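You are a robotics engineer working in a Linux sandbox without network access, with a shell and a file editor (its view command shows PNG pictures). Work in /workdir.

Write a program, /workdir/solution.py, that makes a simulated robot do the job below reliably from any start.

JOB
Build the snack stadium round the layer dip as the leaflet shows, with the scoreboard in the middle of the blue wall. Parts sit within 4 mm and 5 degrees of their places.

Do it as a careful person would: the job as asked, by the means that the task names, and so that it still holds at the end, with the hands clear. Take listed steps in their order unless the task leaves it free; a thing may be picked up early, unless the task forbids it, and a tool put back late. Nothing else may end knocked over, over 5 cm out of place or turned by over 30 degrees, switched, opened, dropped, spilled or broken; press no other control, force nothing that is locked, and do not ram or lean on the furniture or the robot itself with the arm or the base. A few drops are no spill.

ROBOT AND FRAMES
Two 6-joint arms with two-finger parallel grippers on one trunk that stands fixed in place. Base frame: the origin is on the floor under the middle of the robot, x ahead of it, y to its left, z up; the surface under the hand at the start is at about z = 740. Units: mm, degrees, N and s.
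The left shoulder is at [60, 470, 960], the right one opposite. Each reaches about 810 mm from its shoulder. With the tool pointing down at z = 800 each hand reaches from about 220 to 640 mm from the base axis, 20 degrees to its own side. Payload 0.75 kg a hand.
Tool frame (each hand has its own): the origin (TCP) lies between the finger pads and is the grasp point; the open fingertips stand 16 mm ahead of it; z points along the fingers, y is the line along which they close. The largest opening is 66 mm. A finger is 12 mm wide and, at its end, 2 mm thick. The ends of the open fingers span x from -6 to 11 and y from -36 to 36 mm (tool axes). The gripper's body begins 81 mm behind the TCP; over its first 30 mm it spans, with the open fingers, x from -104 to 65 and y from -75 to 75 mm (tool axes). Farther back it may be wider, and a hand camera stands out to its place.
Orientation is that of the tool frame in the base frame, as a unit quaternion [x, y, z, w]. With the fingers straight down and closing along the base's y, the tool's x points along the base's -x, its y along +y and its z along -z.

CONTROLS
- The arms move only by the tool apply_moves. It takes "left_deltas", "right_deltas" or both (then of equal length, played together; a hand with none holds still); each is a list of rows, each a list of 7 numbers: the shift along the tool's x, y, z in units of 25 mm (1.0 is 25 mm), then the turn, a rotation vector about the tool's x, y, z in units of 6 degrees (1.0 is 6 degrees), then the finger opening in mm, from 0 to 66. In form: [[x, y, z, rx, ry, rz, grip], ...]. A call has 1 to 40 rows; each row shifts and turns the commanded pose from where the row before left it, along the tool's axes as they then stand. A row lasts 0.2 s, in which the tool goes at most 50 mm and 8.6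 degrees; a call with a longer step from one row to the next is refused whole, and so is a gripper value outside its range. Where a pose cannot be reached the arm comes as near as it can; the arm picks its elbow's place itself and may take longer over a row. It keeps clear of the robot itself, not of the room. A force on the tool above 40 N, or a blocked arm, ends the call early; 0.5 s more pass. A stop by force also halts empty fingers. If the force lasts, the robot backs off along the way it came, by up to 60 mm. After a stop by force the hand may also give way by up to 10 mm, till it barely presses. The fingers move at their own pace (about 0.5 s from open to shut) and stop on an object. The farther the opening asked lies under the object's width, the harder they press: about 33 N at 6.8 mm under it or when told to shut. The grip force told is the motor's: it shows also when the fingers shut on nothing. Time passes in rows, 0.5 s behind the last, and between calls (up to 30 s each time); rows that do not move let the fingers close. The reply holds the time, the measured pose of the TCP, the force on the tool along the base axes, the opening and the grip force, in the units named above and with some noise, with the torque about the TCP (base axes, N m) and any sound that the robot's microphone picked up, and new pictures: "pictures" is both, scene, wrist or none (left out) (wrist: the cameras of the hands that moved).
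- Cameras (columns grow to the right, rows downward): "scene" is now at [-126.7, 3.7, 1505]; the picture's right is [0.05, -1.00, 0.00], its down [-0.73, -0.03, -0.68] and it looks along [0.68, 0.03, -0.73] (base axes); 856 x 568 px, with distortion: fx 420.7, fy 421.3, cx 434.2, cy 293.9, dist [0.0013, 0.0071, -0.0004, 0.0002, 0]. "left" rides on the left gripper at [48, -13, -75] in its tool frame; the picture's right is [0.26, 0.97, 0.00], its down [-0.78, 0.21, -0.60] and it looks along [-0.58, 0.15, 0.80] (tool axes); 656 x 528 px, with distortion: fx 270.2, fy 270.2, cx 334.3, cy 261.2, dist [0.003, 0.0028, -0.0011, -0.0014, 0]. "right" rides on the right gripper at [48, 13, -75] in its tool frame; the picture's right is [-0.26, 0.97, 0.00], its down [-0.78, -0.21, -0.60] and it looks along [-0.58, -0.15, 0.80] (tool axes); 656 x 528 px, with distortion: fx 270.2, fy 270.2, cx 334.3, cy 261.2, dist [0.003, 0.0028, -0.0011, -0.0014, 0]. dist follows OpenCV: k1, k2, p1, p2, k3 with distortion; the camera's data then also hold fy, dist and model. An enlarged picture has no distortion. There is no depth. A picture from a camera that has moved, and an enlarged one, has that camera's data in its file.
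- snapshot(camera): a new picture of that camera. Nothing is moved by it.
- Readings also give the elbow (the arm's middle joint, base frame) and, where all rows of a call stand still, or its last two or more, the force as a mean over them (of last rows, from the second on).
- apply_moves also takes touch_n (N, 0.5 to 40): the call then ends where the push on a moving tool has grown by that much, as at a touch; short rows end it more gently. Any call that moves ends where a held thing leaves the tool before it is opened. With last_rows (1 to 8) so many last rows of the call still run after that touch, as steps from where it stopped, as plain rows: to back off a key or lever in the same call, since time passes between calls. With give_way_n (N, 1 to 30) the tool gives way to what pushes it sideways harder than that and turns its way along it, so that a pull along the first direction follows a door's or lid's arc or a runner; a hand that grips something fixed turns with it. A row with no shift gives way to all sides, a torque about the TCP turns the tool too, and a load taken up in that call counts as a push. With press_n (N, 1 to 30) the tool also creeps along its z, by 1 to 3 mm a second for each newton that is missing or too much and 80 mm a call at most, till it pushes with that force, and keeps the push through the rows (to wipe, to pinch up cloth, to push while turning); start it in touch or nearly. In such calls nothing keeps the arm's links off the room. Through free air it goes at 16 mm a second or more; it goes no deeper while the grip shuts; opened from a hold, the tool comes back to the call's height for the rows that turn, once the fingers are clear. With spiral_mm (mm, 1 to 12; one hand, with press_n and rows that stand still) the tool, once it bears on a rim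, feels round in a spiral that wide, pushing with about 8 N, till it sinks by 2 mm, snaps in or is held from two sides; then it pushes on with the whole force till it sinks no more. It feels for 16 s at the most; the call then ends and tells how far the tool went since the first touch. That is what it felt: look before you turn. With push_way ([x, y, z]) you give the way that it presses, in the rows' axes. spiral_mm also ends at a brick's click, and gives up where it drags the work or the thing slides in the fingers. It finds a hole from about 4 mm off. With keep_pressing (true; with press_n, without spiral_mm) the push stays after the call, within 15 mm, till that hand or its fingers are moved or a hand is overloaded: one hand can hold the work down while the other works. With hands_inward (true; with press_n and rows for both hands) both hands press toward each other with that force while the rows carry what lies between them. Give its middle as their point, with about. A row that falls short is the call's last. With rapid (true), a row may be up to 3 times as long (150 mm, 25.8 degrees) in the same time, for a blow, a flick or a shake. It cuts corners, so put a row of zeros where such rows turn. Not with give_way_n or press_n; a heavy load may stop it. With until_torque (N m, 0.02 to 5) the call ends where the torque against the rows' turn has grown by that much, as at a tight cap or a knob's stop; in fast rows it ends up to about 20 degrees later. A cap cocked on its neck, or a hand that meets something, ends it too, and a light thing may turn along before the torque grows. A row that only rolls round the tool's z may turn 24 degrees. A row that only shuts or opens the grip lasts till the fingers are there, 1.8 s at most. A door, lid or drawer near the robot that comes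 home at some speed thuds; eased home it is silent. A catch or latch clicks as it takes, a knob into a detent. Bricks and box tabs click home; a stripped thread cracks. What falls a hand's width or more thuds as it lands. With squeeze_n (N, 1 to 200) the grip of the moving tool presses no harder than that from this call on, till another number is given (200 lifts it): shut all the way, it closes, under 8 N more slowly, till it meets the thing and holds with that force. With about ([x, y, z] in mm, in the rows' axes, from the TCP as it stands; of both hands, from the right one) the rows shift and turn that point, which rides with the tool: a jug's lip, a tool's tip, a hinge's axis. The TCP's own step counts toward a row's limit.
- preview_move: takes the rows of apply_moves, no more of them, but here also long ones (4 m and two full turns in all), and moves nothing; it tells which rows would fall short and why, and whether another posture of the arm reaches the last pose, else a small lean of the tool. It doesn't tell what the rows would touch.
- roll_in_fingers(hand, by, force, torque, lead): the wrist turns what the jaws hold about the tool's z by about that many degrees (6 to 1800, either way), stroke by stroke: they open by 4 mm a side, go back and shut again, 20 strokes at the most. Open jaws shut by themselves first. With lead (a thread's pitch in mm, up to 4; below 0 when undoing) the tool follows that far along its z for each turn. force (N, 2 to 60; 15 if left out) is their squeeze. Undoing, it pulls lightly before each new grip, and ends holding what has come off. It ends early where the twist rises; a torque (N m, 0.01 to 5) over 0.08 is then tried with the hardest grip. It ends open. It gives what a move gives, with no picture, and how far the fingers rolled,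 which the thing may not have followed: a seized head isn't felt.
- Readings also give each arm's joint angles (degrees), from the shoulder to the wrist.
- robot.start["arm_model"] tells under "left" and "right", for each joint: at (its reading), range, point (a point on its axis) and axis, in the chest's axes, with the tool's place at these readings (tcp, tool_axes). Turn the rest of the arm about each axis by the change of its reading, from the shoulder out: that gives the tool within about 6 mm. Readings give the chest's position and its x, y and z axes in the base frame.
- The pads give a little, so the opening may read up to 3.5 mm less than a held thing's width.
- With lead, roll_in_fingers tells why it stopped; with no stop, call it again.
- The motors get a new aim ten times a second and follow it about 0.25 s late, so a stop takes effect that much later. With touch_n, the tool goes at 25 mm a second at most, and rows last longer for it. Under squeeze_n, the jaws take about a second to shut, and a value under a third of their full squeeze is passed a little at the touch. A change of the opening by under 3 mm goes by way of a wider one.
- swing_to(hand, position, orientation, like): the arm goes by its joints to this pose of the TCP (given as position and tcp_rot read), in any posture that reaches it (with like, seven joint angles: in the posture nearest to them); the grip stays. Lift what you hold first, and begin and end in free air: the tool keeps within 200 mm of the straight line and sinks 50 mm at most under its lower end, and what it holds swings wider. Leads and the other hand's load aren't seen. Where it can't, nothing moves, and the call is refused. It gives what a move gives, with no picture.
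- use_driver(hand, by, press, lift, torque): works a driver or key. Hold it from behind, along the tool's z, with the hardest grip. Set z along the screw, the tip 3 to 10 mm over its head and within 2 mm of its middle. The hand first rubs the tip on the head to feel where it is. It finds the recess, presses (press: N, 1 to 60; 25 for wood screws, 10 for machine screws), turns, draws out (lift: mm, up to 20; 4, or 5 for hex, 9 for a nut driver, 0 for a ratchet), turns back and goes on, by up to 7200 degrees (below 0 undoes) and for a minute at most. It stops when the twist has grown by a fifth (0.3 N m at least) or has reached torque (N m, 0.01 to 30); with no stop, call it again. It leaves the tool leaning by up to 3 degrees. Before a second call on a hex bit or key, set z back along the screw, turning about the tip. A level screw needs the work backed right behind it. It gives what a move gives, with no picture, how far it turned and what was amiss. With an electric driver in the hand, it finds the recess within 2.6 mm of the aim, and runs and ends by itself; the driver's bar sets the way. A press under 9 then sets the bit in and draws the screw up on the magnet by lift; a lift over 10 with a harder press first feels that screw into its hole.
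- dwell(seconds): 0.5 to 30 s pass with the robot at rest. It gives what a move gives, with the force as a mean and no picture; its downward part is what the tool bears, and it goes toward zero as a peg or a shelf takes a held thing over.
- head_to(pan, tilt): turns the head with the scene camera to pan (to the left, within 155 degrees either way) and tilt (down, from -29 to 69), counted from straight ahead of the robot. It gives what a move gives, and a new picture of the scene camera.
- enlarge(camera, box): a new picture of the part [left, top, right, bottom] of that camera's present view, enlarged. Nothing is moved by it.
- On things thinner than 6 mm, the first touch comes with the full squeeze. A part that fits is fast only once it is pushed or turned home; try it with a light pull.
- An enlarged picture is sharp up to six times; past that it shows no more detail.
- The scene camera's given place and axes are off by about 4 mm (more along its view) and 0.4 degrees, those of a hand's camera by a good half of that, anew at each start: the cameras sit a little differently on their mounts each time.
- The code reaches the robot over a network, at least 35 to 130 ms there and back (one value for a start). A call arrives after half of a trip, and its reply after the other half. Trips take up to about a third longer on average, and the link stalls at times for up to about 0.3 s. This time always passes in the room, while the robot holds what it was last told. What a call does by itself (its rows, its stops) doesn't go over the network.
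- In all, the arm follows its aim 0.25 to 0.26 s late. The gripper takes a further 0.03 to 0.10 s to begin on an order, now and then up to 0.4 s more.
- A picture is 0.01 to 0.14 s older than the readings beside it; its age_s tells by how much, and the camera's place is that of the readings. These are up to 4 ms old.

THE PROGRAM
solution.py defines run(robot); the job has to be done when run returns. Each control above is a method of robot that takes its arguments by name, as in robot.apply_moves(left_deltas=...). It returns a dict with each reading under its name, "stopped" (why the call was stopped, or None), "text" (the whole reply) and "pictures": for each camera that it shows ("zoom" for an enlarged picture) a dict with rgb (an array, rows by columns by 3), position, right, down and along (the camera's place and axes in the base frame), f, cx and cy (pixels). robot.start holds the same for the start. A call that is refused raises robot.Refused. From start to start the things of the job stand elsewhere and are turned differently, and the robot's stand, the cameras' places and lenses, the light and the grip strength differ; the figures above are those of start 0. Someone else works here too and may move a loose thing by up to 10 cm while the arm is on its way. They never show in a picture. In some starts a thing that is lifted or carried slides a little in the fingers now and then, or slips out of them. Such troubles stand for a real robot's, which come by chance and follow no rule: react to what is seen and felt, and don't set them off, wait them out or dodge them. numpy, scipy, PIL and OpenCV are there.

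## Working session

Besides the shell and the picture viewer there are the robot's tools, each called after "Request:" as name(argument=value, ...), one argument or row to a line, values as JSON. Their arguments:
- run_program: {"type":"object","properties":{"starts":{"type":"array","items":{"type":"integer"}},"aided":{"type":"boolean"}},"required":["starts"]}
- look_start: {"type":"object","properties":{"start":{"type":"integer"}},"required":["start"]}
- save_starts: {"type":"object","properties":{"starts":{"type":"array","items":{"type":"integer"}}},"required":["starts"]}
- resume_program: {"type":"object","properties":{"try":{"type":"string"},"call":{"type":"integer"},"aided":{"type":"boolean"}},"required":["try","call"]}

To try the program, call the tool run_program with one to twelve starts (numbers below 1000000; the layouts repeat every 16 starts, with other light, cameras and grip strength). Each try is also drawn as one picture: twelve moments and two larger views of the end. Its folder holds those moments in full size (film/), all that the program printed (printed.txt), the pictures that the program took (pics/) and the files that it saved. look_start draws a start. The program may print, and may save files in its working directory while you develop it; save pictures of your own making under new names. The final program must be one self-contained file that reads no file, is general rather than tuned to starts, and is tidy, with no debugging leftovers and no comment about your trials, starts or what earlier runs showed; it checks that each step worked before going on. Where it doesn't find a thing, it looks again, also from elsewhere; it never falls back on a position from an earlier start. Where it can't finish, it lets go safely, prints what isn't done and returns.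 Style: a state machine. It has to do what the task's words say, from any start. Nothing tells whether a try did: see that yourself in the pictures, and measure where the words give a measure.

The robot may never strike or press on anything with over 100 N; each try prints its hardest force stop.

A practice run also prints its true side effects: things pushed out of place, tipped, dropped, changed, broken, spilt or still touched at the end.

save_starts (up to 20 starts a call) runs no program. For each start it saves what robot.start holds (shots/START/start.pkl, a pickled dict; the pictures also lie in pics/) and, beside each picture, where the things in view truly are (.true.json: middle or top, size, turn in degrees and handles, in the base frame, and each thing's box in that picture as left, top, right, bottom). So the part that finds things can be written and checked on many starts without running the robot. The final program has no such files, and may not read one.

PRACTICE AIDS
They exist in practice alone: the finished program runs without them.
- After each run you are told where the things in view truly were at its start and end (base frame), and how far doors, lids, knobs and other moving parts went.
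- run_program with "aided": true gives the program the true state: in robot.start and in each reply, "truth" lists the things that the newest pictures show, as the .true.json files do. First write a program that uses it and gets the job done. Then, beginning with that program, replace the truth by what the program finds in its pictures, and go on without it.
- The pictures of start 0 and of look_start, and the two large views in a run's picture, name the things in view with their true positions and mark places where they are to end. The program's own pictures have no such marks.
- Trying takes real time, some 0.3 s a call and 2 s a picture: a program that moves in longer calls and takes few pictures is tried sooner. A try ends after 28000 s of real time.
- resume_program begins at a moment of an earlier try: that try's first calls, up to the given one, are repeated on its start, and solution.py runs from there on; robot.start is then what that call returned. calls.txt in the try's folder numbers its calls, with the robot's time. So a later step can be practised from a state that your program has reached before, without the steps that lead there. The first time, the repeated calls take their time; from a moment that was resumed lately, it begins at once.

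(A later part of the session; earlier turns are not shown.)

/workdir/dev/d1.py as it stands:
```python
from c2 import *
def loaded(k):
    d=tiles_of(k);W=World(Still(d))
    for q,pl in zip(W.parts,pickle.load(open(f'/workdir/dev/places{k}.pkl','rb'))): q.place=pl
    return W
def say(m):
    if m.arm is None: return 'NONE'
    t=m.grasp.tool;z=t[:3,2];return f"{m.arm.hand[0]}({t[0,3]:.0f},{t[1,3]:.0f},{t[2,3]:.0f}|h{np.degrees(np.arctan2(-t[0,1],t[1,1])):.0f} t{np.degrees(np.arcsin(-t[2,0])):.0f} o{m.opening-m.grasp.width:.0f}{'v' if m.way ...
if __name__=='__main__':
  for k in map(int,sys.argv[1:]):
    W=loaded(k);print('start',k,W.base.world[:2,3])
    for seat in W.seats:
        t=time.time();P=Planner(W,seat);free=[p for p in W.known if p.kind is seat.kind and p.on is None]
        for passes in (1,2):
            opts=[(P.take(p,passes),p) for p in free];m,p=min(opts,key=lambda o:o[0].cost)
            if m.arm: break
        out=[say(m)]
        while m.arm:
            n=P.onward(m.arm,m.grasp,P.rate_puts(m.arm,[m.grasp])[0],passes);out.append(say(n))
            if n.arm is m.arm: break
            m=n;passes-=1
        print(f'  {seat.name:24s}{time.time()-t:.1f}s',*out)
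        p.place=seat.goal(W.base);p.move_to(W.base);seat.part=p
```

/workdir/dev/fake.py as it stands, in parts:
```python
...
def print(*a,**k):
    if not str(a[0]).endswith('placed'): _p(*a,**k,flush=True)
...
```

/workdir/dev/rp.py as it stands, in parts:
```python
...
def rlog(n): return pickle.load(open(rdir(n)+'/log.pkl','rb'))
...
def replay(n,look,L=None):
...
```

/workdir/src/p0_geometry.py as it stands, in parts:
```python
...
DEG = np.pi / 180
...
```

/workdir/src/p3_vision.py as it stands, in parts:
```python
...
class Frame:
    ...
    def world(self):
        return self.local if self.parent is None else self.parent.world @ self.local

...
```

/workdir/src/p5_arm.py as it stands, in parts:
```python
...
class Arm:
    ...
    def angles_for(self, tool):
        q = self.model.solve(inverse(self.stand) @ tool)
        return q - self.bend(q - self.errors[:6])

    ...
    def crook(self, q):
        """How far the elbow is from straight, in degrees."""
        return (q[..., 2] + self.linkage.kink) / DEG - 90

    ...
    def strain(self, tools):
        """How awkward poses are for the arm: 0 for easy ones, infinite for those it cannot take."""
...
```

```bash
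cd /workdir; grep -l "left the tool" runs/*/log.txt runs/*/printed.txt 2>/dev/null; for f in $(grep -l -E "left the tool|blue tray does not show" runs/*/log.txt); do echo == $f; grep -B14 -A12 -E "left the tool|blue tray does not show" $f | sed -E 's/c\[[^]]*\]//g; s/ +/ /g' | cut -c1-260; done; echo; awk '/ERRAND red wall/{f=1} f' runs/020_start6/log.txt | head -14 | sed -E 's/c\[[^]]*\]//g; s/ +/ /g' | cut -c1-200
```

```text
runs/014_start9/log.txt
runs/014_start9/printed.txt
== runs/014_start9/log.txt
 CHOOSE call 133 t252 real 451
ERRAND blue tray[ 531. -399.]->blue tray cpu3 r(-15,0,43|h-0 t10 o16v)6.6
 APPROACH call 133 t252 real 454
 r n21 miss [ 4.7 -1.5 4.5 -0.2 -1. -0.2] F [1.9, 0.0, 4.2]
 L20 x1 0.1s blue tray 0.85x143/0.86x260 [ 0. 0.3 0.5 0.1 -0.6 0.1] | r[ 1.6 -0.3 -0.7]w61.9 
 GRASP call 137 t262 real 467
 r n8 miss [ 0.3 1.4 -0.1 0.2 -0.1 0. ] F [3.6, -0.2, 4.2]
 L21 x1 0.1s blue tray 0.94x150/0.89x250 [-0. 0.1 0.2 0. -0.2 0. ] | r[-0.2 -0. -0.7]w61.9 
 r n3 miss [-0.2 0.6 1.7 0. -0.1 0.1] F [16.6, 1.1, -5.7]
 r n3 miss [ 0.2 0.2 -0.2 0. -0. 0.1] F [-11.7, 0.3, 2.3]
 r n6 miss [ 1. -0.6 0.7 -0.2 -0.1 0.2] F [0.8, 0.4, 4.7]
 r n3 miss [ 0.7 0.2 0.3 0. -0. -0. ] F [5.4, 0.3, -4.6]
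 r n2 miss [ 0.6 0.1 0.4 0.1 -0. -0. ] F [12.4, -0.6, -3.9]
 LIFT call 146 t273 real 484
>>> LIFT: the right arm stopped: stopped in row 9 (right hand): the held thing left the tool; the commanded pose is now the measured one
 RECOVER call 147 t275 real 488
 L22 x3 0.2s blue tray 0.51x60/0.71x260 [18.6 -1.5 25.8 0.4 0.1 0.4] | r[-3. -0.6 -2.1]w0.0 
 r n21 miss [ 1.2 0.2 10.3 -0. -1.8 -0.3] F [5.3, -0.2, -4.4]
 ROUTE call 151 t282 real 499
 route r(-15,0,43|h-0 t10 o6z)4.7 [546.1 -88.8 749. ]
 CARRY call 151 t282 real 499
 r n16 miss [-0.9 -1.6 0. -0.2 -0.1 0.8] F [-20.8, -14.1, -5.5]
 L23 x3 0.5s blue tray 0.14x60/0.07x260 [0. 0. 0. 0. 0. 0.] | base 0.90x260/0.93x260 [0. 0. 0. 0. 0. 0.] | r[0. 0. 0.]w0.0 ERR[-26.2 25.6 140. -0.1 0.2 0.8]
>>> CARRY: the blue tray does not show where it should be
 RECOVER call 154 t285 real 507
 L24 x3 0.3s blue tray 0.03x97/0.19x260 [0. 0. 0. 0. 0. 0.] | r[0. 0. 0.]w0.0 
 r n10 miss [-0.4 1.6 0.3 -0.1 0.4 0.1] F [21.2, 15.2, 5.7]
 r n20 miss [-0.6 1.6 -0.9 -0.1 -0.3 0.3] F [11.0, -5.1, 5.2]
 SEARCH call 160 t296 real 523
 L25 x1 0.0s base 0.97x260 [-0.2 -0.1 0. 0. 0. 0. ] 
 lost []
 CHOOSE call 166 t296 real 534
ERRAND blue tray[ 529. -401.]->blue tray cpu2 r(-30,0,43|h-0 t10 o16z)6.9
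 APPROACH call 166 t296 real 536
 r n20 miss [-1.1 1.7 -2.3 -0.2 0.6 0. ] F [2.3, -0.3, 4.4]
 L26 x1 0.1s blue tray 0.80x189/0.89x260 [ 0.7 0.4 0.6 -0.1 -0.9 -0.1] | r[ 1.6 -0.9 -0.2]w62.2 

ERRAND red wall[523. 512.]->red wall cpu5 l(0,0,50|h180 t10 o16z)0.0
 APPROACH call 396 t629 real 1376
 l n18 miss [ 2. 0.5 0.6 -0.3 0.1 0.4] F [2.1, 0.6, 5.0] 
 L73 x1 0.2s red wall 0.97x178/0.89x260 [-1. 0.3 0.1 0.3 0.3 0.3] | l[ 0.5 1.9 -0.2]w22.1 
 GRASP call 400 t640 real 1389
 l n6 miss [ 0.5 0.6 0.1 0. -0.2 0.3] F [2.5, 0.6, 4.9] 
 L74 x1 0.2s red wall 0.87x201/0.90x260 [ 0.2 0.1 -0.1 0. 0. 0. ] | l[ 0.1 -0.1 -0.4]w22.1 
 l n9 miss [ 5.1 0.5 3.3 -0.1 -0.8 0.2] F [-10.8, -0.7, 3.7] 
 l n4 miss [-2.6 0.1 -1.4 -0.2 0.5 0.1] F [1.4, 0.5, 2.6] 
 l n3 miss [ 3.4 1.2 2.7 0.1 -0.3 0.1] F [-3.1, 1.1, -3.9] 
>>> GRASP: the fingers do not get round the red wall
 RECOVER call 406 t648 real 1400
 l n9 miss [-0.2 -0.2 -3.3 -0.1 0.5 0.3] F [0.4, 0.8, -8.5] 
 l n14 miss [-1. 2.4 0.1 0.1 0.1 0.2] F [1.5, 1.0, -4.9] 
```

```bash
cd /workdir/dev; export OMP_NUM_THREADS=1; sed -n 60,100p fake.py; (nohup python3 fake.py 0 1 2 3 4 5 6 7 > /tmp/fa.txt 2>&1 &); (nohup python3 fake.py 8 9 10 11 12 13 14 15 > /tmp/fb.txt 2>&1 &); cat ../src/p3b_search.py ../src/p4b_gripper.py; grep -n "^def \|^class \|^[A-Z_]* =" ../src/p0_geometry.py ../src/p1_shapes.py ../src/p4_kinematics.py
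```

```text
    def new(s):
        s.state=State[name.upper()];t=time.time();r=old(s);t=time.time()-t;e=s.errand
        if name=='choose' and r is State.APPROACH: print(f'\n  {s.robot.t:4.0f} {e.part.name}{e.part.world[:2,3].round()}->{e.seat.name if e.seat else "drag%s"%(twist_between(e.part.world,e.end)*[1,1,1,57,57,57])[[0,1,5]].round() if e.end is not None else "aside"} [{t:.0f}s]',say(e.move),'pinch' if e.move.grasp.squared else '',end=' ')
        if name=='route': print(f'[{t:.0f}s]',say(e.move),(e.move.place[:2,3].round(),round(yaw_of(e.move.place))) if not e.seat.depth else '',end=' ')
        if name=='inspect' or (name=='choose' and UPTO and e.seat and UPTO in e.seat.name): return State.DONE
        return r
    setattr(Builder,name,new)
for st in State:
    if st is not State.DONE: traced(st.name.lower())
_p=print
def print(*a,**k):
    if not str(a[0]).endswith('placed'): _p(*a,**k,flush=True)
import os,builtins
UPTO=os.environ.get('UPTO')
Builder.release.__globals__['print']=print
for c in Builder.release.__closure__:
    if callable(c.cell_contents): c.cell_contents.__globals__['print']=print
if __name__=='__main__':
  for k in map(int,sys.argv[1:]):
    R=Fake(k);R.k=k;R.B=B=Builder(R);t=time.time();print('start',k,end='')
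    try: B.run()
    except Exception: traceback.print_exc()
    print(f'\n== {k} sim {R.t:.0f} calls {R.calls} pics {R.pics} cpu {time.time()-t:.0f}')
# ---------------------------------------------------------------------------
# Search: find a shape anywhere on the table
# ---------------------------------------------------------------------------

TABLE = 740.0
TABLE_AREA = np.array([[230.0, -700.0], [850.0, 740.0]])


def badge_shown(picture, shape, place):
    """How clearly a picture shows the shape's badge, from 0 to 1."""
    if not shape.badge:
        return 1.0
    point, colour = shape.badge
    patch = picture.sample(picture.pixels(carry(place, point)) + np.mgrid[-4:5, -4:5].T)
    return min(1.0, 4 * (likeness(patch, np.array(COLOURS[colour])) > 0.6).mean())


class Finder:
    """Maps of a picture's edges, by their direction and the colour on their inner side."""

    CELL, WAYS, ZONE, STRIDE = 3, 16, 210.0, 5.0

    def __init__(self, picture):
        self.picture = picture
        image = cv2.GaussianBlur(picture.image, (0, 0), 0.7)
        dx, dy = (cv2.Sobel(image, cv2.CV_32F, *order, scale=0.25) for order in ((1, 0), (0, 1)))
        xx, yy, xy = (cv2.transform(a, np.ones((1, 3))) for a in (dx * dx, dy * dy, dx * dy))
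        contrast = np.sqrt(xx + yy) / (image.max(2) + 40)
        rows, columns = np.nonzero((contrast > 0.05) & (contrast > 0.6 * cv2.dilate(contrast, np.ones((3, 3)))))
        angle = 0.5 * np.arctan2(2 * xy, xx - yy)[rows, columns]
        self.angle = np.r_[angle, angle + np.pi]
        self.strength = np.tile(1 / (1 + (0.05 / contrast[rows, columns]) ** 2), 2)
        self.pixels = np.tile(np.column_stack([columns, rows]), (2, 1))
        step = np.rint(2.2 * np.column_stack([np.cos(self.angle), np.sin(self.angle)])).astype(int)
        self.inner, self.outer = (picture.image[tuple(np.clip(self.pixels + s * step, 0, picture.size - 1).T[::-1])]
                                  for s in (-1, 1))
        self.size = picture.size // self.CELL + 1
        self.maps = np.zeros((len(PALETTE), self.WAYS, *self.size[::-1]), np.uint8)

    def prepare(self, paint):
        if self.maps[paint].any():
            return
        merit = self.strength * likeness(self.inner, PALETTE[paint]) * (1 - 0.4 * likeness(self.outer, PALETTE[paint]))
        order = np.argsort(merit)[-np.count_nonzero(merit > 0.05) - 1:]
        columns, rows = (self.pixels[order] // self.CELL).T
        for lead in (0.25, 0.75):
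            layer = np.zeros_like(self.maps[paint])
            way = np.floor(self.angle[order] * self.WAYS / (2 * np.pi) + lead).astype(int) % self.WAYS
            layer[way, rows, columns] = 255 * merit[order]
            self.maps[paint] = np.maximum(self.maps[paint], layer)
        for layer in self.maps[paint]:
            layer[:] = np.maximum(layer, 0.85 * cv2.dilate(layer, np.ones((3, 3))))

    def guesses(self, shape, rest, period, most, area=TABLE_AREA):
        """The likeliest poses of a shape that rests in one way, best first."""
        for paint in set(shape.paint):
            self.prepare(paint)
        size = np.ptp(carry(rest, shape.corners)[:, :2], axis=0).max()
        yaws = np.linspace(0, period, int(period / np.clip(700 / size, 2.5, 15)), endpoint=False)
        steps = np.arange(-self.ZONE / 2, self.ZONE / 2, self.STRIDE)
        shifts = np.array([(x, y, 0) for x in steps for y in steps], np.float32)
        into, found = inverse(self.picture.camera.world), []
        for x, y in itertools.product(*(np.arange(low + self.ZONE / 2, high + self.ZONE / 2, self.ZONE) for low, high in area.T)):
            for yaw in yaws:
                place = upright(x, y, TABLE, yaw) @ rest
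                sight = Sight(self.picture, shape, Frame(place), most=50)
                sight.lay_out([])
                if sight.count < 15:
                    continue
                points = carry(into, sight.points).astype(np.float32).T[..., None] \
                    + (into[:3, :3] @ shifts.T).astype(np.float32)[:, None]
                columns, rows = (np.clip((points[k] / points[2] * float(self.picture.focal[k]) + float(self.picture.centre[k]))
                                         / self.CELL, 0, self.size[k] - 1).astype(np.int32) for k in (0, 1))
                ways = np.rint(np.arctan2(*sight.normal.T[::-1]) * self.WAYS / (2 * np.pi)).astype(int) % self.WAYS
                layers = (shape.paint[sight.index] * self.WAYS + ways) * self.size[1]
                scores = self.maps.ravel()[(layers[:, None] + rows) * self.size[0] + columns].mean(0) / 255
                if scores.max() < 0.015:
                    break
                grid = scores.reshape(len(steps), -1)
                for k in np.flatnonzero((grid == cv2.dilate(grid, np.ones((7, 7)))) & (grid > 0.15)):
                    found.append((scores[k], shifted(place, shifts[k]), yaw))
        kept = []
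        for score, place, yaw in sorted(found, key=lambda entry: -entry[0]):
            if len(kept) == most:
                break
            known = any(np.linalg.norm(place[:2, 3] - other[:2, 3]) < 14 and abs(wrapped(yaw - turn, period)) < 25
                        for _, other, turn in kept)
            if not known and badge_shown(self.picture, shape, place) > 0:
                kept.append((score, place, yaw))
        return [place for _, place, _ in kept]


# ---------------------------------------------------------------------------
# The gripper's outline, in the tool's frame, and gaps between boxes
# ---------------------------------------------------------------------------

WIDEST = 66.0
FAR = 25.0

# Sections through a finger: z, its range in x, and its range in y outside the pad.
FINGER = np.array([[-80, -23, 21, 4, 40], [-65, -24, 23, 4, 33], [-57, -27, 29, 3.5, 30], [-50, -25, 28, 3, 28],
                   [-40, -20, 21, 2.5, 24], [-10, -11, 13.5, 0.5, 12], [16.5, -3, 7, 0, 2.5]])
FINGER_CUTS = [-80, -57, -40, -28, -18, -10, -3, 4, 11, 16.5]


def corners_of(block):
    return np.array(list(itertools.product(*np.transpose(block))), float)


def finger_pieces(width):
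    """Convex pieces of both fingers, each as the eight corners of a warped box."""
    return [np.array([(x, side * (width / 2 + y), z) for z, *spans in pair for x in spans[:2] for y in spans[2:]])
            for side in (-1, 1) for pair in zip(FINGER, FINGER[1:])]


def finger_boxes(width):
    back, front, inner, outer = (np.interp(FINGER_CUTS, FINGER[:, 0], column) for column in FINGER.T[1:])
    boxes = np.stack([np.column_stack([pick(x[:-1], x[1:]), pick(y[:-1], y[1:]) + width / 2, z]) for pick, x, y, z in
                      ((np.minimum, back, inner, FINGER_CUTS[:-1]), (np.maximum, front, outer, FINGER_CUTS[1:]))], 1)
    return np.vstack([boxes, np.sort(boxes * (1, -1, 1), 1)])


def body_boxes(side=None):
    """The rail, the neck, the wrist, the bulky mount and the hand camera, of one hand or of either."""
    camera = (-26, 26) if side is None else sorted((-side, -side * 26))
    return np.array([[(-37, -77, -103), (29, 77, -74)], [(-38, -28, -175), (24, 28, -103)],
                     [(-38, -42, -232), (34, 42, -175)], [(-113, -25, -143), (-38, 25, -95)],
                     [(29, camera[0], -94), (63, camera[1], -71)]], float)


def hand_boxes(width, side=None):
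    return np.vstack([finger_boxes(width), body_boxes(side)])


def lowest(boxes, places):
    """The height of the lowest corner of some boxes, for each of their poses."""
    up = places[..., 2, :3]
    return places[..., 2, 3] + (up @ boxes.mean(1).T - np.abs(up) @ np.ptp(boxes, axis=1).T / 2).min(-1)


class Solids:
    """Things to keep clear of, given as pairs of boxes and their pose."""

    def __init__(self, items):
        self.items = list(items)
        self.half = np.vstack([np.ptp(boxes, axis=1) / 2 for boxes, _ in self.items])
        self.axes = np.vstack([np.tile(place[:3, :3], (len(boxes), 1, 1)) for boxes, place in self.items])
        middle = np.vstack([carry(place, boxes.mean(1)) for boxes, place in self.items])
        self.middle = np.einsum("ki,kij->kj", middle, self.axes)
        self.into = self.axes.transpose(1, 0, 2).reshape(3, -1)

    def gap(self, boxes, places):
        """The least gap to some boxes for each of their poses, up to FAR; negative where they overlap."""
        places = np.reshape(places, (-1, 4, 4))
        half = np.ptp(boxes, axis=1) / 2
        middles = boxes.mean(1) @ places[:, :3, :3].transpose(0, 2, 1) + places[:, None, :3, 3]
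        offsets = (middles @ self.into).reshape(*middles.shape[:2], *self.middle.shape) - self.middle
        outside = np.maximum(np.abs(offsets) - self.half, 0)
        reach = (np.linalg.norm(half, axis=1)[:, None] + FAR) ** 2
        which, mine, theirs = np.nonzero(np.einsum("mnkj,mnkj->mnk", outside, outside) < reach)
        t, a, b = offsets[which, mine, theirs], self.half[theirs], half[mine]
        turn = self.axes[theirs].transpose(0, 2, 1) @ places[which, :3, :3]
        size, one, two = np.abs(turn), [1, 2, 0], [2, 0, 1]
        their_faces = np.abs(t) - a - np.einsum("nij,nj->ni", size, b)
        my_faces = np.abs(np.einsum("ni,nij->nj", t, turn)) - b - np.einsum("ni,nij->nj", a, size)
        edges = (np.abs(t[:, two, None] * turn[:, one] - t[:, one, None] * turn[:, two])
                 - a[:, one, None] * size[:, two] - a[:, two, None] * size[:, one]
                 - b[:, None, one] * size[:, :, two] - b[:, None, two] * size[:, :, one])
        edges = np.where(size < 0.999, edges / np.sqrt(np.maximum(1 - size ** 2, 1e-6)), -np.inf)
        result = np.full(len(places), FAR)
        np.minimum.at(result, which, np.hstack([their_faces, my_faces, edges.reshape(-1, 9)]).max(1))
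        return result


../src/p0_geometry.py:18:DEG = np.pi / 180
../src/p0_geometry.py:21:def unit(v):
../src/p0_geometry.py:25:def rotation(vector):
../src/p0_geometry.py:29:def rotation_vector(matrix):
../src/p0_geometry.py:37:def pose(place=(0, 0, 0), turn=None):
../src/p0_geometry.py:45:def upright(x=0.0, y=0.0, z=0.0, yaw=0.0):
../src/p0_geometry.py:49:def inverse(t):
../src/p0_geometry.py:53:def carry(t, points):
../src/p0_geometry.py:57:def nudged(t, twist):
../src/p0_geometry.py:62:def shifted(t, shift):
../src/p0_geometry.py:69:def twist_between(a, b):
../src/p0_geometry.py:73:def gap_between(a, b):
../src/p0_geometry.py:79:def yaw_of(t):
../src/p0_geometry.py:83:def lean_of(t):
../src/p0_geometry.py:87:def wrapped(angle, period=360.0):
../src/p0_geometry.py:91:def spread(shift=(0, 0, 0), turn=(0, 0, 0)):
../src/p1_shapes.py:5:def box(x, y, z, at=(0, 0)):
../src/p1_shapes.py:10:def inside(boxes, points):
../src/p1_shapes.py:17:def without(block, hole):
../src/p1_shapes.py:31:class Shape:
../src/p4_kinematics.py:5:TOOL_AXES = np.array([[0.0, 0, 1], [0, 1, 0], [-1, 0, 0]])
../src/p4_kinematics.py:6:JOINTS = [0, 1, 3, 4, 5, 6]
../src/p4_kinematics.py:9:def turn_about(axis, angle):
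../src/p4_kinematics.py:20:class Linkage:
../src/p4_kinematics.py:89:def tool_turn(heading, tilt=0.0):
../src/p4_kinematics.py:94:def row_between(a, b, grip):
```

```bash
sleep 420; cat /tmp/fa.txt /tmp/fb.txt | grep -E "^==|^start|!!|CHOOSE|ROUTE|CARRY|ALIGN:|APPROACH:|GRASP:|RECOVER|Not done|Error|MEET:|LIFT:" | sed -E 's/.*(!!|CHOOSE:|ROUTE:|CARRY:|ALIGN:|APPROACH:|GRASP:|MEET:|LIFT:)/\1/' | cut -c1-130 | uniq -c | head -120
```

```text
      1 start 0
      1 !! near RELEASE right dip dish hand -0.1 cargo 9.0
      1 !! near ALIGN left dip dish hand 25.0 cargo -2.5
      1 !! near ALIGN left dip dish hand 24.7 cargo 0.8
      1 == 0 sim 975 calls 403 pics 417 cpu 115
      1 start 1
      1 !! near RELEASE left dip dish hand -0.0 cargo 9.0
      1 !! near ALIGN left black tray hand 25.0 cargo -3.5
      1 !! near ALIGN left black tray hand 25.0 cargo -0.3
      8 CARRY: the way down is not clear for the left arm
      1 Not done: far left corner post, far right corner post, near left corner post, near right corner post, blue wall, red wall, left wh
      1 == 1 sim 525 calls 212 pics 217 cpu 85
      1 start 2
      1 !! near ALIGN left dip dish hand 25.0 cargo -1.0
      1 == 2 sim 1031 calls 444 pics 451 cpu 166
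      1 start 3
      1 !! near RELEASE right dip dish hand -0.1 cargo 9.0
      1 !! near ALIGN left dip dish hand 25.0 cargo -0.9
      1 == 3 sim 934 calls 409 pics 420 cpu 126
      1 start 4
      1 !! near ALIGN left dip dish hand 25.0 cargo -1.3
      1 == 8 sim 952 calls 411 pics 424 cpu 155
      1 start 9
      1 !! near ALIGN left dip dish hand 25.0 cargo -2.3
      1 !! near ALIGN left dip dish hand 24.6 cargo 0.9
      1 == 9 sim 928 calls 399 pics 412 cpu 141
      1 start 10
      1 !! near GRASP left pennant hand -3.2 cargo 9.0
      1 !! near LIFT left pennant hand -0.5 cargo 9.0
      1 !! near ALIGN left dip dish hand 25.0 cargo -0.9
      1 == 10 sim 971 calls 413 pics 424 cpu 159
      1 start 11
      1 !! near ALIGN left dip dish hand 25.0 cargo -0.9
```

```bash
cd /workdir; awk '/^start 1$/,/^== 1/' /tmp/fa.txt | head -24 | cut -c1-200; awk '/^start 10/,/^== 10/' /tmp/fb.txt | cut -c1-200 | head -32
```

```text
start 1
    72 base[482.  48.]->drag[-39.   9.   4.] [23s] r(-60,-125,31|h-0 t-40 o16v)0.7  
    98 scoreboard[668. 336.]->aside [2s] l(29,0,51|h10 t-25 o16z)3.8 pinch [3s] l(29,-0,51|h-0 t-25 o16v)1.0 (array([310., 650.]), -30) 
   130 corner post[736. 183.]->aside [4s] l(-1,5,76|h-80 t65 o16v)4.8 pinch [6s] l(0,5,76|h-90 t65 o16v)0.2 (array([430., 650.]), -135) 
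   166 dip dish[ 339. -278.]->dip dish [4s] r(72,0,57|h90 t10 o16v)1.9  [0s] r(72,0,57|h90 t10 o16z)1.0  
   213 blue tray[ 534. -277.]->blue tray [11s] r(-15,0,33|h180 t-30 o16v)18.9  [0s] l(45,0,43|h180 t30 o16z)18.3  [0s] l(45,0,43|h180 t30 o4v)4.4     !! near RELEASE left dip dish hand -0.0 cargo 9.0

   281 red tray[ 449. -261.]->red tray [5s] r(0,0,39|h-0 t10 o16z)4.8  [0s] r(0,0,39|h-0 t10 o4z)4.1  
   315 white tray[ 615. -230.]->white tray [5s] r(-15,0,33|h180 t-30 o16z)14.7  [0s] l(30,0,39|h180 t40 o16z)13.6  [0s] l(30,0,39|h180 t40 o16v)1.8  
   389 black tray[ 614. -354.]->black tray [2s] r(0,0,39|h-0 t-0 o16v)1.9  [0s] r(0,0,39|h-0 t-0 o10v)1.2  
   428 goal post[384. 284.]->left goal post [3s] l(0,25,82|h-90 t20 o16z)3.6  [0s] l(0,25,82|h-90 t20 o16v)2.5  
   460 goal post[479. 285.]->right goal post [1s] l(0,-25,82|h90 t30 o16z)5.0  [0s] l(0,-25,82|h90 t30 o16z)3.3     !! near ALIGN left black tray hand 25.0 cargo -3.5
   !! near ALIGN left black tray hand 25.0 cargo -0.3

   491 corner post[643. 433.]->far left corner post [5s] l(0,0,60|h-0 t10 o16z)2.8  [0s] l(0,0,60|h-0 t10 o10v)2.5  CARRY: the way down is not clear for the left arm
[0s] l(0,0,60|h-0 t10 o10v)2.5  CARRY: the way down is not clear for the left arm
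[0s] l(0,0,60|h-0 t10 o10v)2.5  CARRY: the way down is not clear for the left arm
[0s] l(0,0,60|h-0 t10 o10v)2.5  CARRY: the way down is not clear for the left arm
[0s] l(0,0,60|h-0 t10 o10v)2.5  CARRY: the way down is not clear for the left arm
[0s] l(0,0,60|h-0 t10 o10v)2.5  CARRY: the way down is not clear for the left arm
[0s] l(0,0,60|h-0 t10 o10v)2.5  CARRY: the way down is not clear for the left arm
[0s] l(0,0,60|h-0 t10 o10v)2.5  CARRY: the way down is not clear for the left arm
Not done: far left corner post, far right corner post, near left corner post, near right corner post, blue wall, red wall, left white wall, right white wall, scoreboard, left pennant, right pennant

start 10
    72 corner post[308.  85.]->aside [26s] l(0,0,46|h-0 t-0 o16v)0.0  [6s] l(0,0,46|h-0 t-0 o16v)0.1 (array([280., 100.]), 0) 
   100 base[487. -64.]->drag[-38.  -9.  -4.] [1s] l(60,-125,31|h180 t-40 o16v)0.6  
   125 scoreboard[657. 187.]->aside [3s] l(-22,7,51|h-60 t25 o14z)13.4 pinch    !! near GRASP left pennant hand -3.2 cargo 9.0
   !! near LIFT left pennant hand -0.5 cargo 9.0
[3s] l(-29,0,51|h-0 t25 o16v)15.1 (array([355., 625.]), 90) 
   155 corner post[680. -35.]->aside [3s] r(-5,1,76|h-10 t65 o16v)9.1 pinch [5s] r(-5,0,76|h-0 t65 o16v)1.3 (array([ 370., -300.]), -90) 
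   195 dip dish[ 341. -405.]->dip dish [3s] r(-72,0,57|h-90 t-0 o16v)0.6  [0s] r(-72,0,57|h-90 t-0 o16v)0.3  
   225 blue tray[ 517. -405.]->blue tray [3s] r(15,0,39|h180 t10 o16v)5.8  [0s] r(15,0,39|h180 t10 o4z)4.4  
   263 red tray[ 443. -394.]->red tray [4s] r(0,0,39|h-0 t10 o16z)4.7  [0s] r(0,0,39|h-0 t10 o4v)4.0  
   291 white tray[ 603. -319.]->white tray [2s] r(-30,0,39|h-0 t40 o16z)5.5  [0s] r(-30,0,39|h-0 t40 o16v)3.8  
   322 black tray[ 621. -449.]->black tray [4s] r(0,0,39|h-0 t-0 o16v)1.9  [0s] r(0,0,39|h-0 t-0 o10v)1.2  
   352 goal post[375. 193.]->left goal post [3s] l(0,-25,82|h90 t20 o16z)3.4  [0s] l(0,-25,82|h90 t20 o16v)2.5     !! near ALIGN left dip dish hand 25.0 cargo -0.9

   389 goal post[471. 190.]->right goal post [5s] l(0,25,82|h90 t-50 o16v)14.9  [0s] r(0,-25,82|h90 t20 o16z)13.4  [0s] r(0,-25,82|h90 t20 o16v)2.5  
   457 corner post[315. 259.]->far left corner post [3s] l(0,0,60|h-0 t30 o16z)2.2  [0s] l(0,0,60|h-0 t30 o16z)1.8  
   494 corner post[280. 100.]->far right corner post [7s] r(0,0,46|h90 t20 o16v)0.1  [0s] r(0,0,46|h90 t20 o16v)0.0  
   533 corner post[372. 249.]->near left corner post [6s] l(0,0,46|h-0 t20 o16z)0.1  [0s] l(0,0,46|h-0 t20 o16v)0.0  
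   567 corner post[ 370. -300.]->near right corner post [2s] r(0,0,46|h-0 t20 o16v)0.1  [0s] r(0,0,46|h-0 t20 o16v)0.0  
   610 blue wall[556. 368.]->blue wall [3s] l(-60,0,50|h180 t-0 o10v)14.9  [0s] r(40,0,58|h180 t40 o16z)13.2  [0s] r(40,0,58|h180 t40 o16v)1.6  
   675 red wall[562. 404.]->red wall [4s] l(0,0,58|h180 t20 o16z)1.2  [0s] l(0,0,58|h180 t20 o16v)0.1  
   713 white wall[544. 297.]->left white wall [3s] l(0,0,58|h180 t10 o16v)1.2  [0s] l(0,0,58|h180 t10 o16v)0.0  
   745 white wall[550. 333.]->right white wall [24s] l(-40,0,50|h180 t-10 o16v)15.7  [0s] r(60,0,58|h180 t30 o16z)14.4  [0s] r(60,0,58|h180 t30 o16v)2.6  
   804 scoreboard[355. 625.]->aside [5s] l(0,0,36|h180 t-15 o16v)0.1  [4s] l(0,0,36|h180 t-15 o16v)4.9 (array([295., 200.]), 90) 
   838 scoreboard[295. 200.]->scoreboard [4s] r(-14,0,47|h-0 t35 o16v)4.8  [0s] r(-14,0,47|h-0 t35 o16z)0.3  
   875 pennant[537. 186.]->left pennant [1s] l(0,0,55|h-0 t50 o16z)1.5  [0s] l(0,0,55|h-0 t50 o16z)1.0  
   907 pennant[586. 184.]->right pennant [5s] l(0,0,86|h-0 t10 o16z)18.8  [0s] r(0,0,46|h-0 t90 o16z)16.7  [0s] r(0,0,46|h-0 t90 o10v)4.8  The stadium is built.

== 10 sim 971 calls 413 pics 424 cpu 159
```

```bash
cd /workdir/dev; tail -22 ../runs/020_start5/log.txt | sed -E 's/c\[[^]]*\]//g; s/ +/ /g' | cut -c1-220; sed -n 20,88p ../src/p4_kinematics.py; cat > t.py <<'EOF'
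from rp import *
for r,n in (('020_start5',68),('020_start9',108)):
    L=rlog(r);B,P,D=replay(r,n,L);a=B.world.arms[0];print(a.q/DEG,a.world[:3,3],a.strain(a.world),a.crook(a.q),a.angles_for(a.world)/DEG, [s[5]/DEG for s in L['sends'][-1:]])
EOF
python3 t.py
```

```text
 l n2 miss [ 0.8 -0.7 1.2 -0.3 -0.2 0.1] F [-3.3, 4.4, 2.8] h8.3 a3.08
 l n0 S w-.07 s.17 r.23 P.02 T-.23 h6.2 a0.83
 l n0 S e.20 R.11 p-.13 T-.10 h4.8 a0.99
 l n0 S r-.22 p-.19 T-.01 h4.6 a1.63
 l n0 S s.14 e-.27 R-.12 P.26 T.22 h4.5 a1.02
 l n0 S s.24 e-.45 R.08 T-.02 h4.8 a2.70
 l n0 S R.10 P-.02 t.08 h3.7 a0.52
 l n2 miss [-0.5 -0. 1. -0.2 -0. -0. ] F [15.7, -19.4, -3.1] h9.3 a1.03
 l n0 S e.12 R-.00 P-.14 T.14 h9.4 a0.44
 L66 x3 1.1s goal post 0.15x25/0.82x33/0.20x20 [0. 0. 0. 0. 0. 0.] | base 0.44x59/0.99x148/0.35x19 [0. 0. 0. 0. 0. 0.] | l[0. 0. 0.]w2.2 ERR[-1.9 -1.3 21. -3.6 -1.3 -0.6] h9.5 a0.46
>>> ALIGN: the goal post does not show where it should be
 RECOVER call 409 t635 real 1345
 L67 x3 0.3s goal post 0.25x23/0.83x31 [-1.4 0.2 -0.6 1.3 -0.9 0.3] | l[ 0.8 -0.1 0.8]w2.2 
>>> RECOVER: the left arm cannot reach that far
 RECOVER call 411 t635 real 1350
 L68 x3 0.3s goal post 0.06x12/0.58x42 [0. 0. 0. 0. 0. 0.] | l[0. 0. 0.]w2.2 
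>>> RECOVER: the left arm cannot reach that far
 RECOVER call 415 t639 real 1357
>>> RECOVER: the left arm cannot reach that far
 RECOVER call 417 t641 real 1360
>>> RECOVER: the left arm cannot reach that far
 RECOVER call 419 t643 real 1364
class Linkage:
    """Waist, shoulder, elbow, forearm roll, wrist pitch and twist, in radians."""

    def __init__(self, start, hand):
        model = start["arm_model"][hand]
        chest = pose(start["chest position"], np.array(start["chest axes"]).T)
        points = carry(chest, model["point"])
        self.shoulder, elbow, wrist = points[1], points[3], points[5]
        self.home = chest @ pose(model["tcp"], Rotation.from_matrix(np.array(model["tool_axes"]).T).as_matrix())
        self.upper = np.linalg.norm(elbow - self.shoulder)
        self.fore = np.linalg.norm(wrist - elbow)
        self.hand = np.linalg.norm(self.home[:3, 3] - wrist)
        side = np.sign(model["axis"][0][2])
        self.sign = np.array([side, 1, 1, side, 1, side])
        self.kink = np.arcsin((elbow - self.shoulder)[2] / self.upper) + model["at"][1] * DEG
        self.limits = np.sort(np.array(model["range"])[JOINTS] * self.sign[:, None]) * DEG

    def angles(self, reading):
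        return np.array(reading)[JOINTS] * self.sign * DEG

    def links(self, q):
        """The tool's pose, and a point on each joint's axis with that axis."""
        waist = turn_about(2, q[0])
        upper = waist @ turn_about(1, q[1] - self.kink)
        fore = waist @ turn_about(1, q[1] + q[2] - np.pi / 2)
        rolled = fore @ turn_about(0, q[3])
        pitched = rolled @ turn_about(1, q[4])
        elbow = self.shoulder + self.upper * upper[:, 0]
        wrist = elbow + self.fore * fore[:, 0]
        tool = pose(wrist + self.hand * pitched[:, 0], pitched @ turn_about(0, q[5]) @ TOOL_AXES)
        points = np.array([self.shoulder, self.shoulder, elbow, wrist, wrist, wrist])
        return tool, points, np.array([Z, waist[:, 1], waist[:, 1], fore[:, 0], rolled[:, 1], pitched[:, 0]])

    def forward(self, q):
        return self.links(q)[0]

    def jacobian(self, q, at=None):
        tool, points, axes = self.links(q)
        return np.vstack([np.cross(axes, (tool[:3, 3] if at is None else at) - points).T, axes.T])

    def solve(self, tool):
        """Joint angles for a pose or an array of poses; NaN where the arm is too short."""
        reach = tool[..., :3, 3] - self.hand * tool[..., :3, 2] - self.shoulder
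        out, up = np.hypot(reach[..., 0], reach[..., 1]), reach[..., 2]
        span = np.hypot(out, up)
        cosine = (self.upper ** 2 + span ** 2 - self.fore ** 2) / (2 * self.upper * span)
        rise = np.arctan2(up, out) + np.arccos(np.where(np.abs(cosine) < 1, cosine, np.nan))
        dip = np.arctan2(self.upper * np.sin(rise) - up, out - self.upper * np.cos(rise))
        waist = np.arctan2(reach[..., 1], reach[..., 0])
        fore = turn_about(2, waist) @ turn_about(1, dip)
        rest = np.swapaxes(fore, -1, -2) @ tool[..., :3, :3] @ TOOL_AXES.T
        return np.stack([waist, self.kink - rise, dip + np.pi / 2 - self.kink + rise,
                         np.arctan2(rest[..., 1, 0], -rest[..., 2, 0]),
                         np.arccos(np.clip(rest[..., 0, 0], -1, 1)),
                         np.arctan2(rest[..., 0, 1], rest[..., 0, 2])], -1)

    def read(self, reply, hand):
        """The joint angles that best agree with all of a reply's rounded readings."""
        tool = pose(reply[hand + "_position"], Rotation.from_quat(reply[hand + "_tcp_rot"]).as_matrix())
        return self.refined(self.angles(reply[hand + "_joint angles"]), 0.04 * DEG, tool)

    def refined(self, q, doubt, tool):
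        """Angles near these that agree with a reading of the tool's pose."""
        weight = np.r_[np.full(3, 1 / 0.1), np.full(3, 1 / (0.05 * DEG))]
        rows = np.vstack([self.jacobian(q) * weight[:, None], np.eye(6) / doubt])
        miss = np.r_[twist_between(self.forward(q), tool) * weight, np.zeros(6)]
        return q + np.linalg.lstsq(rows, miss, rcond=None)[0]


[-51.24  48.08  55.24  10.95  66.63 -53.16] [460.49  27.57 846.46] inf 44.00357094694127 [nan nan nan nan nan nan] [array([-51.19,  47.9 ,  55.62,  10.8 ,  66.23, -53.02])]
[-44.23  45.15  51.91  21.93  82.48 -56.93] [505.29 134.14 908.59] inf 40.673746391578874 [nan nan nan nan nan nan] [array([-44.24,  45.46,  42.88,  24.21,  86.98, -57.  ])]
```

```bash
cd /workdir; sed -n 1,96p src/p0_geometry.py; cat /tmp/fa.txt /tmp/fb.txt | grep -E "^==|^start|!!|CHOOSE|ROUTE|CARRY|ALIGN:|APPROACH:|GRASP:|RECOVER|Not done|Error|MEET:|LIFT:" | sed -E 's/.*(!!|CHOOSE:|ROUTE:|CARRY:|ALIGN:|APPROACH:|GRASP:|MEET:|LIFT:)/\1/' | grep -v "near ALIGN\|near RELEASE.*dish" | cut -c1-100 | uniq -c | grep -v "start"; cat dev/ed.py
```

```text
"""Builds the snack stadium with two arms, guided by the head and hand cameras."""

import copy
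import itertools
from dataclasses import dataclass, field, replace
from enum import Enum, auto

import cv2
import numpy as np
from scipy.optimize import least_squares
from scipy.spatial.transform import Rotation

# ---------------------------------------------------------------------------
# Poses: 4 x 4 matrices, millimetres
# ---------------------------------------------------------------------------

X, Y, Z = np.eye(3)
DEG = np.pi / 180


def unit(v):
    return v / np.maximum(np.linalg.norm(v, axis=-1, keepdims=True), 1e-12)


def rotation(vector):
    return cv2.Rodrigues(np.asarray(vector, float))[0]


def rotation_vector(matrix):
    skew = np.array([matrix[2, 1] - matrix[1, 2], matrix[0, 2] - matrix[2, 0], matrix[1, 0] - matrix[0, 1]]) / 2
    cosine = (np.trace(matrix[:3, :3]) - 1) / 2
    if cosine < -0.9:
        return Rotation.from_matrix(matrix[:3, :3]).as_rotvec()
    return unit(skew) * np.arctan2(np.linalg.norm(skew), cosine)


def pose(place=(0, 0, 0), turn=None):
    result = np.eye(4)
    result[:3, 3] = place
    if turn is not None:
        result[:3, :3] = turn
    return result


def upright(x=0.0, y=0.0, z=0.0, yaw=0.0):
    return pose((x, y, z), rotation(Z * yaw * DEG))


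def inverse(t):
    return pose(-t[:3, :3].T @ t[:3, 3], t[:3, :3].T)


def carry(t, points):
    return np.asarray(points, float) @ t[:3, :3].T + t[:3, 3]


def nudged(t, twist):
    """Shift a pose and turn it about its own origin, both in its parent's axes."""
    return pose(t[:3, 3] + twist[:3], rotation(twist[3:]) @ t[:3, :3])


def shifted(t, shift):
    """A pose moved by a shift, or an array of poses for an array of shifts."""
    result = np.broadcast_to(t, np.shape(shift)[:-1] + (4, 4)).copy()
    result[..., :3, 3] += shift
    return result


def twist_between(a, b):
    return np.r_[b[:3, 3] - a[:3, 3], rotation_vector(b[:3, :3] @ a[:3, :3].T)]


def gap_between(a, b):
    """Distance in mm and angle in degrees from one pose to another."""
    twist = twist_between(a, b)
    return np.linalg.norm(twist[:3]), np.linalg.norm(twist[3:]) / DEG


def yaw_of(t):
    return np.arctan2(t[1, 0], t[0, 0]) / DEG


def lean_of(t):
    return np.arccos(np.clip(t[2, 2], -1, 1)) / DEG


def wrapped(angle, period=360.0):
    return (angle + period / 2) % period - period / 2


def spread(shift=(0, 0, 0), turn=(0, 0, 0)):
    """Columns that span a pose's uncertainty, from deviations in mm and degrees."""
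    sigma = np.r_[np.broadcast_to(shift, 3), np.broadcast_to(turn, 3) * DEG]
    return np.diag(sigma)[:, sigma > 0]


      1 == 0 sim 975 calls 403 pics 417 cpu 115
      8 CARRY: the way down is not clear for the left arm
      1 Not done: far left corner post, far right corner post, near left corner post, near right corner post
      1 == 1 sim 525 calls 212 pics 217 cpu 85
      1 == 2 sim 1031 calls 444 pics 451 cpu 166
      1 == 3 sim 934 calls 409 pics 420 cpu 126
      1 == 8 sim 952 calls 411 pics 424 cpu 155
      1 == 9 sim 928 calls 399 pics 412 cpu 141
      1 !! near GRASP left pennant hand -3.2 cargo 9.0
      1 !! near LIFT left pennant hand -0.5 cargo 9.0
      1 == 10 sim 971 calls 413 pics 424 cpu 159
      4 CHOOSE: no pennant can be brought to its place
def sub(f,a,b):
    import glob
    f=glob.glob(f'/workdir/src/{f}*.py')[0] if '/' not in f else f
    s=open(f).read();assert s.count(a)==1,(f,s.count(a),a);open(f,'w').write(s.replace(a,b))
```

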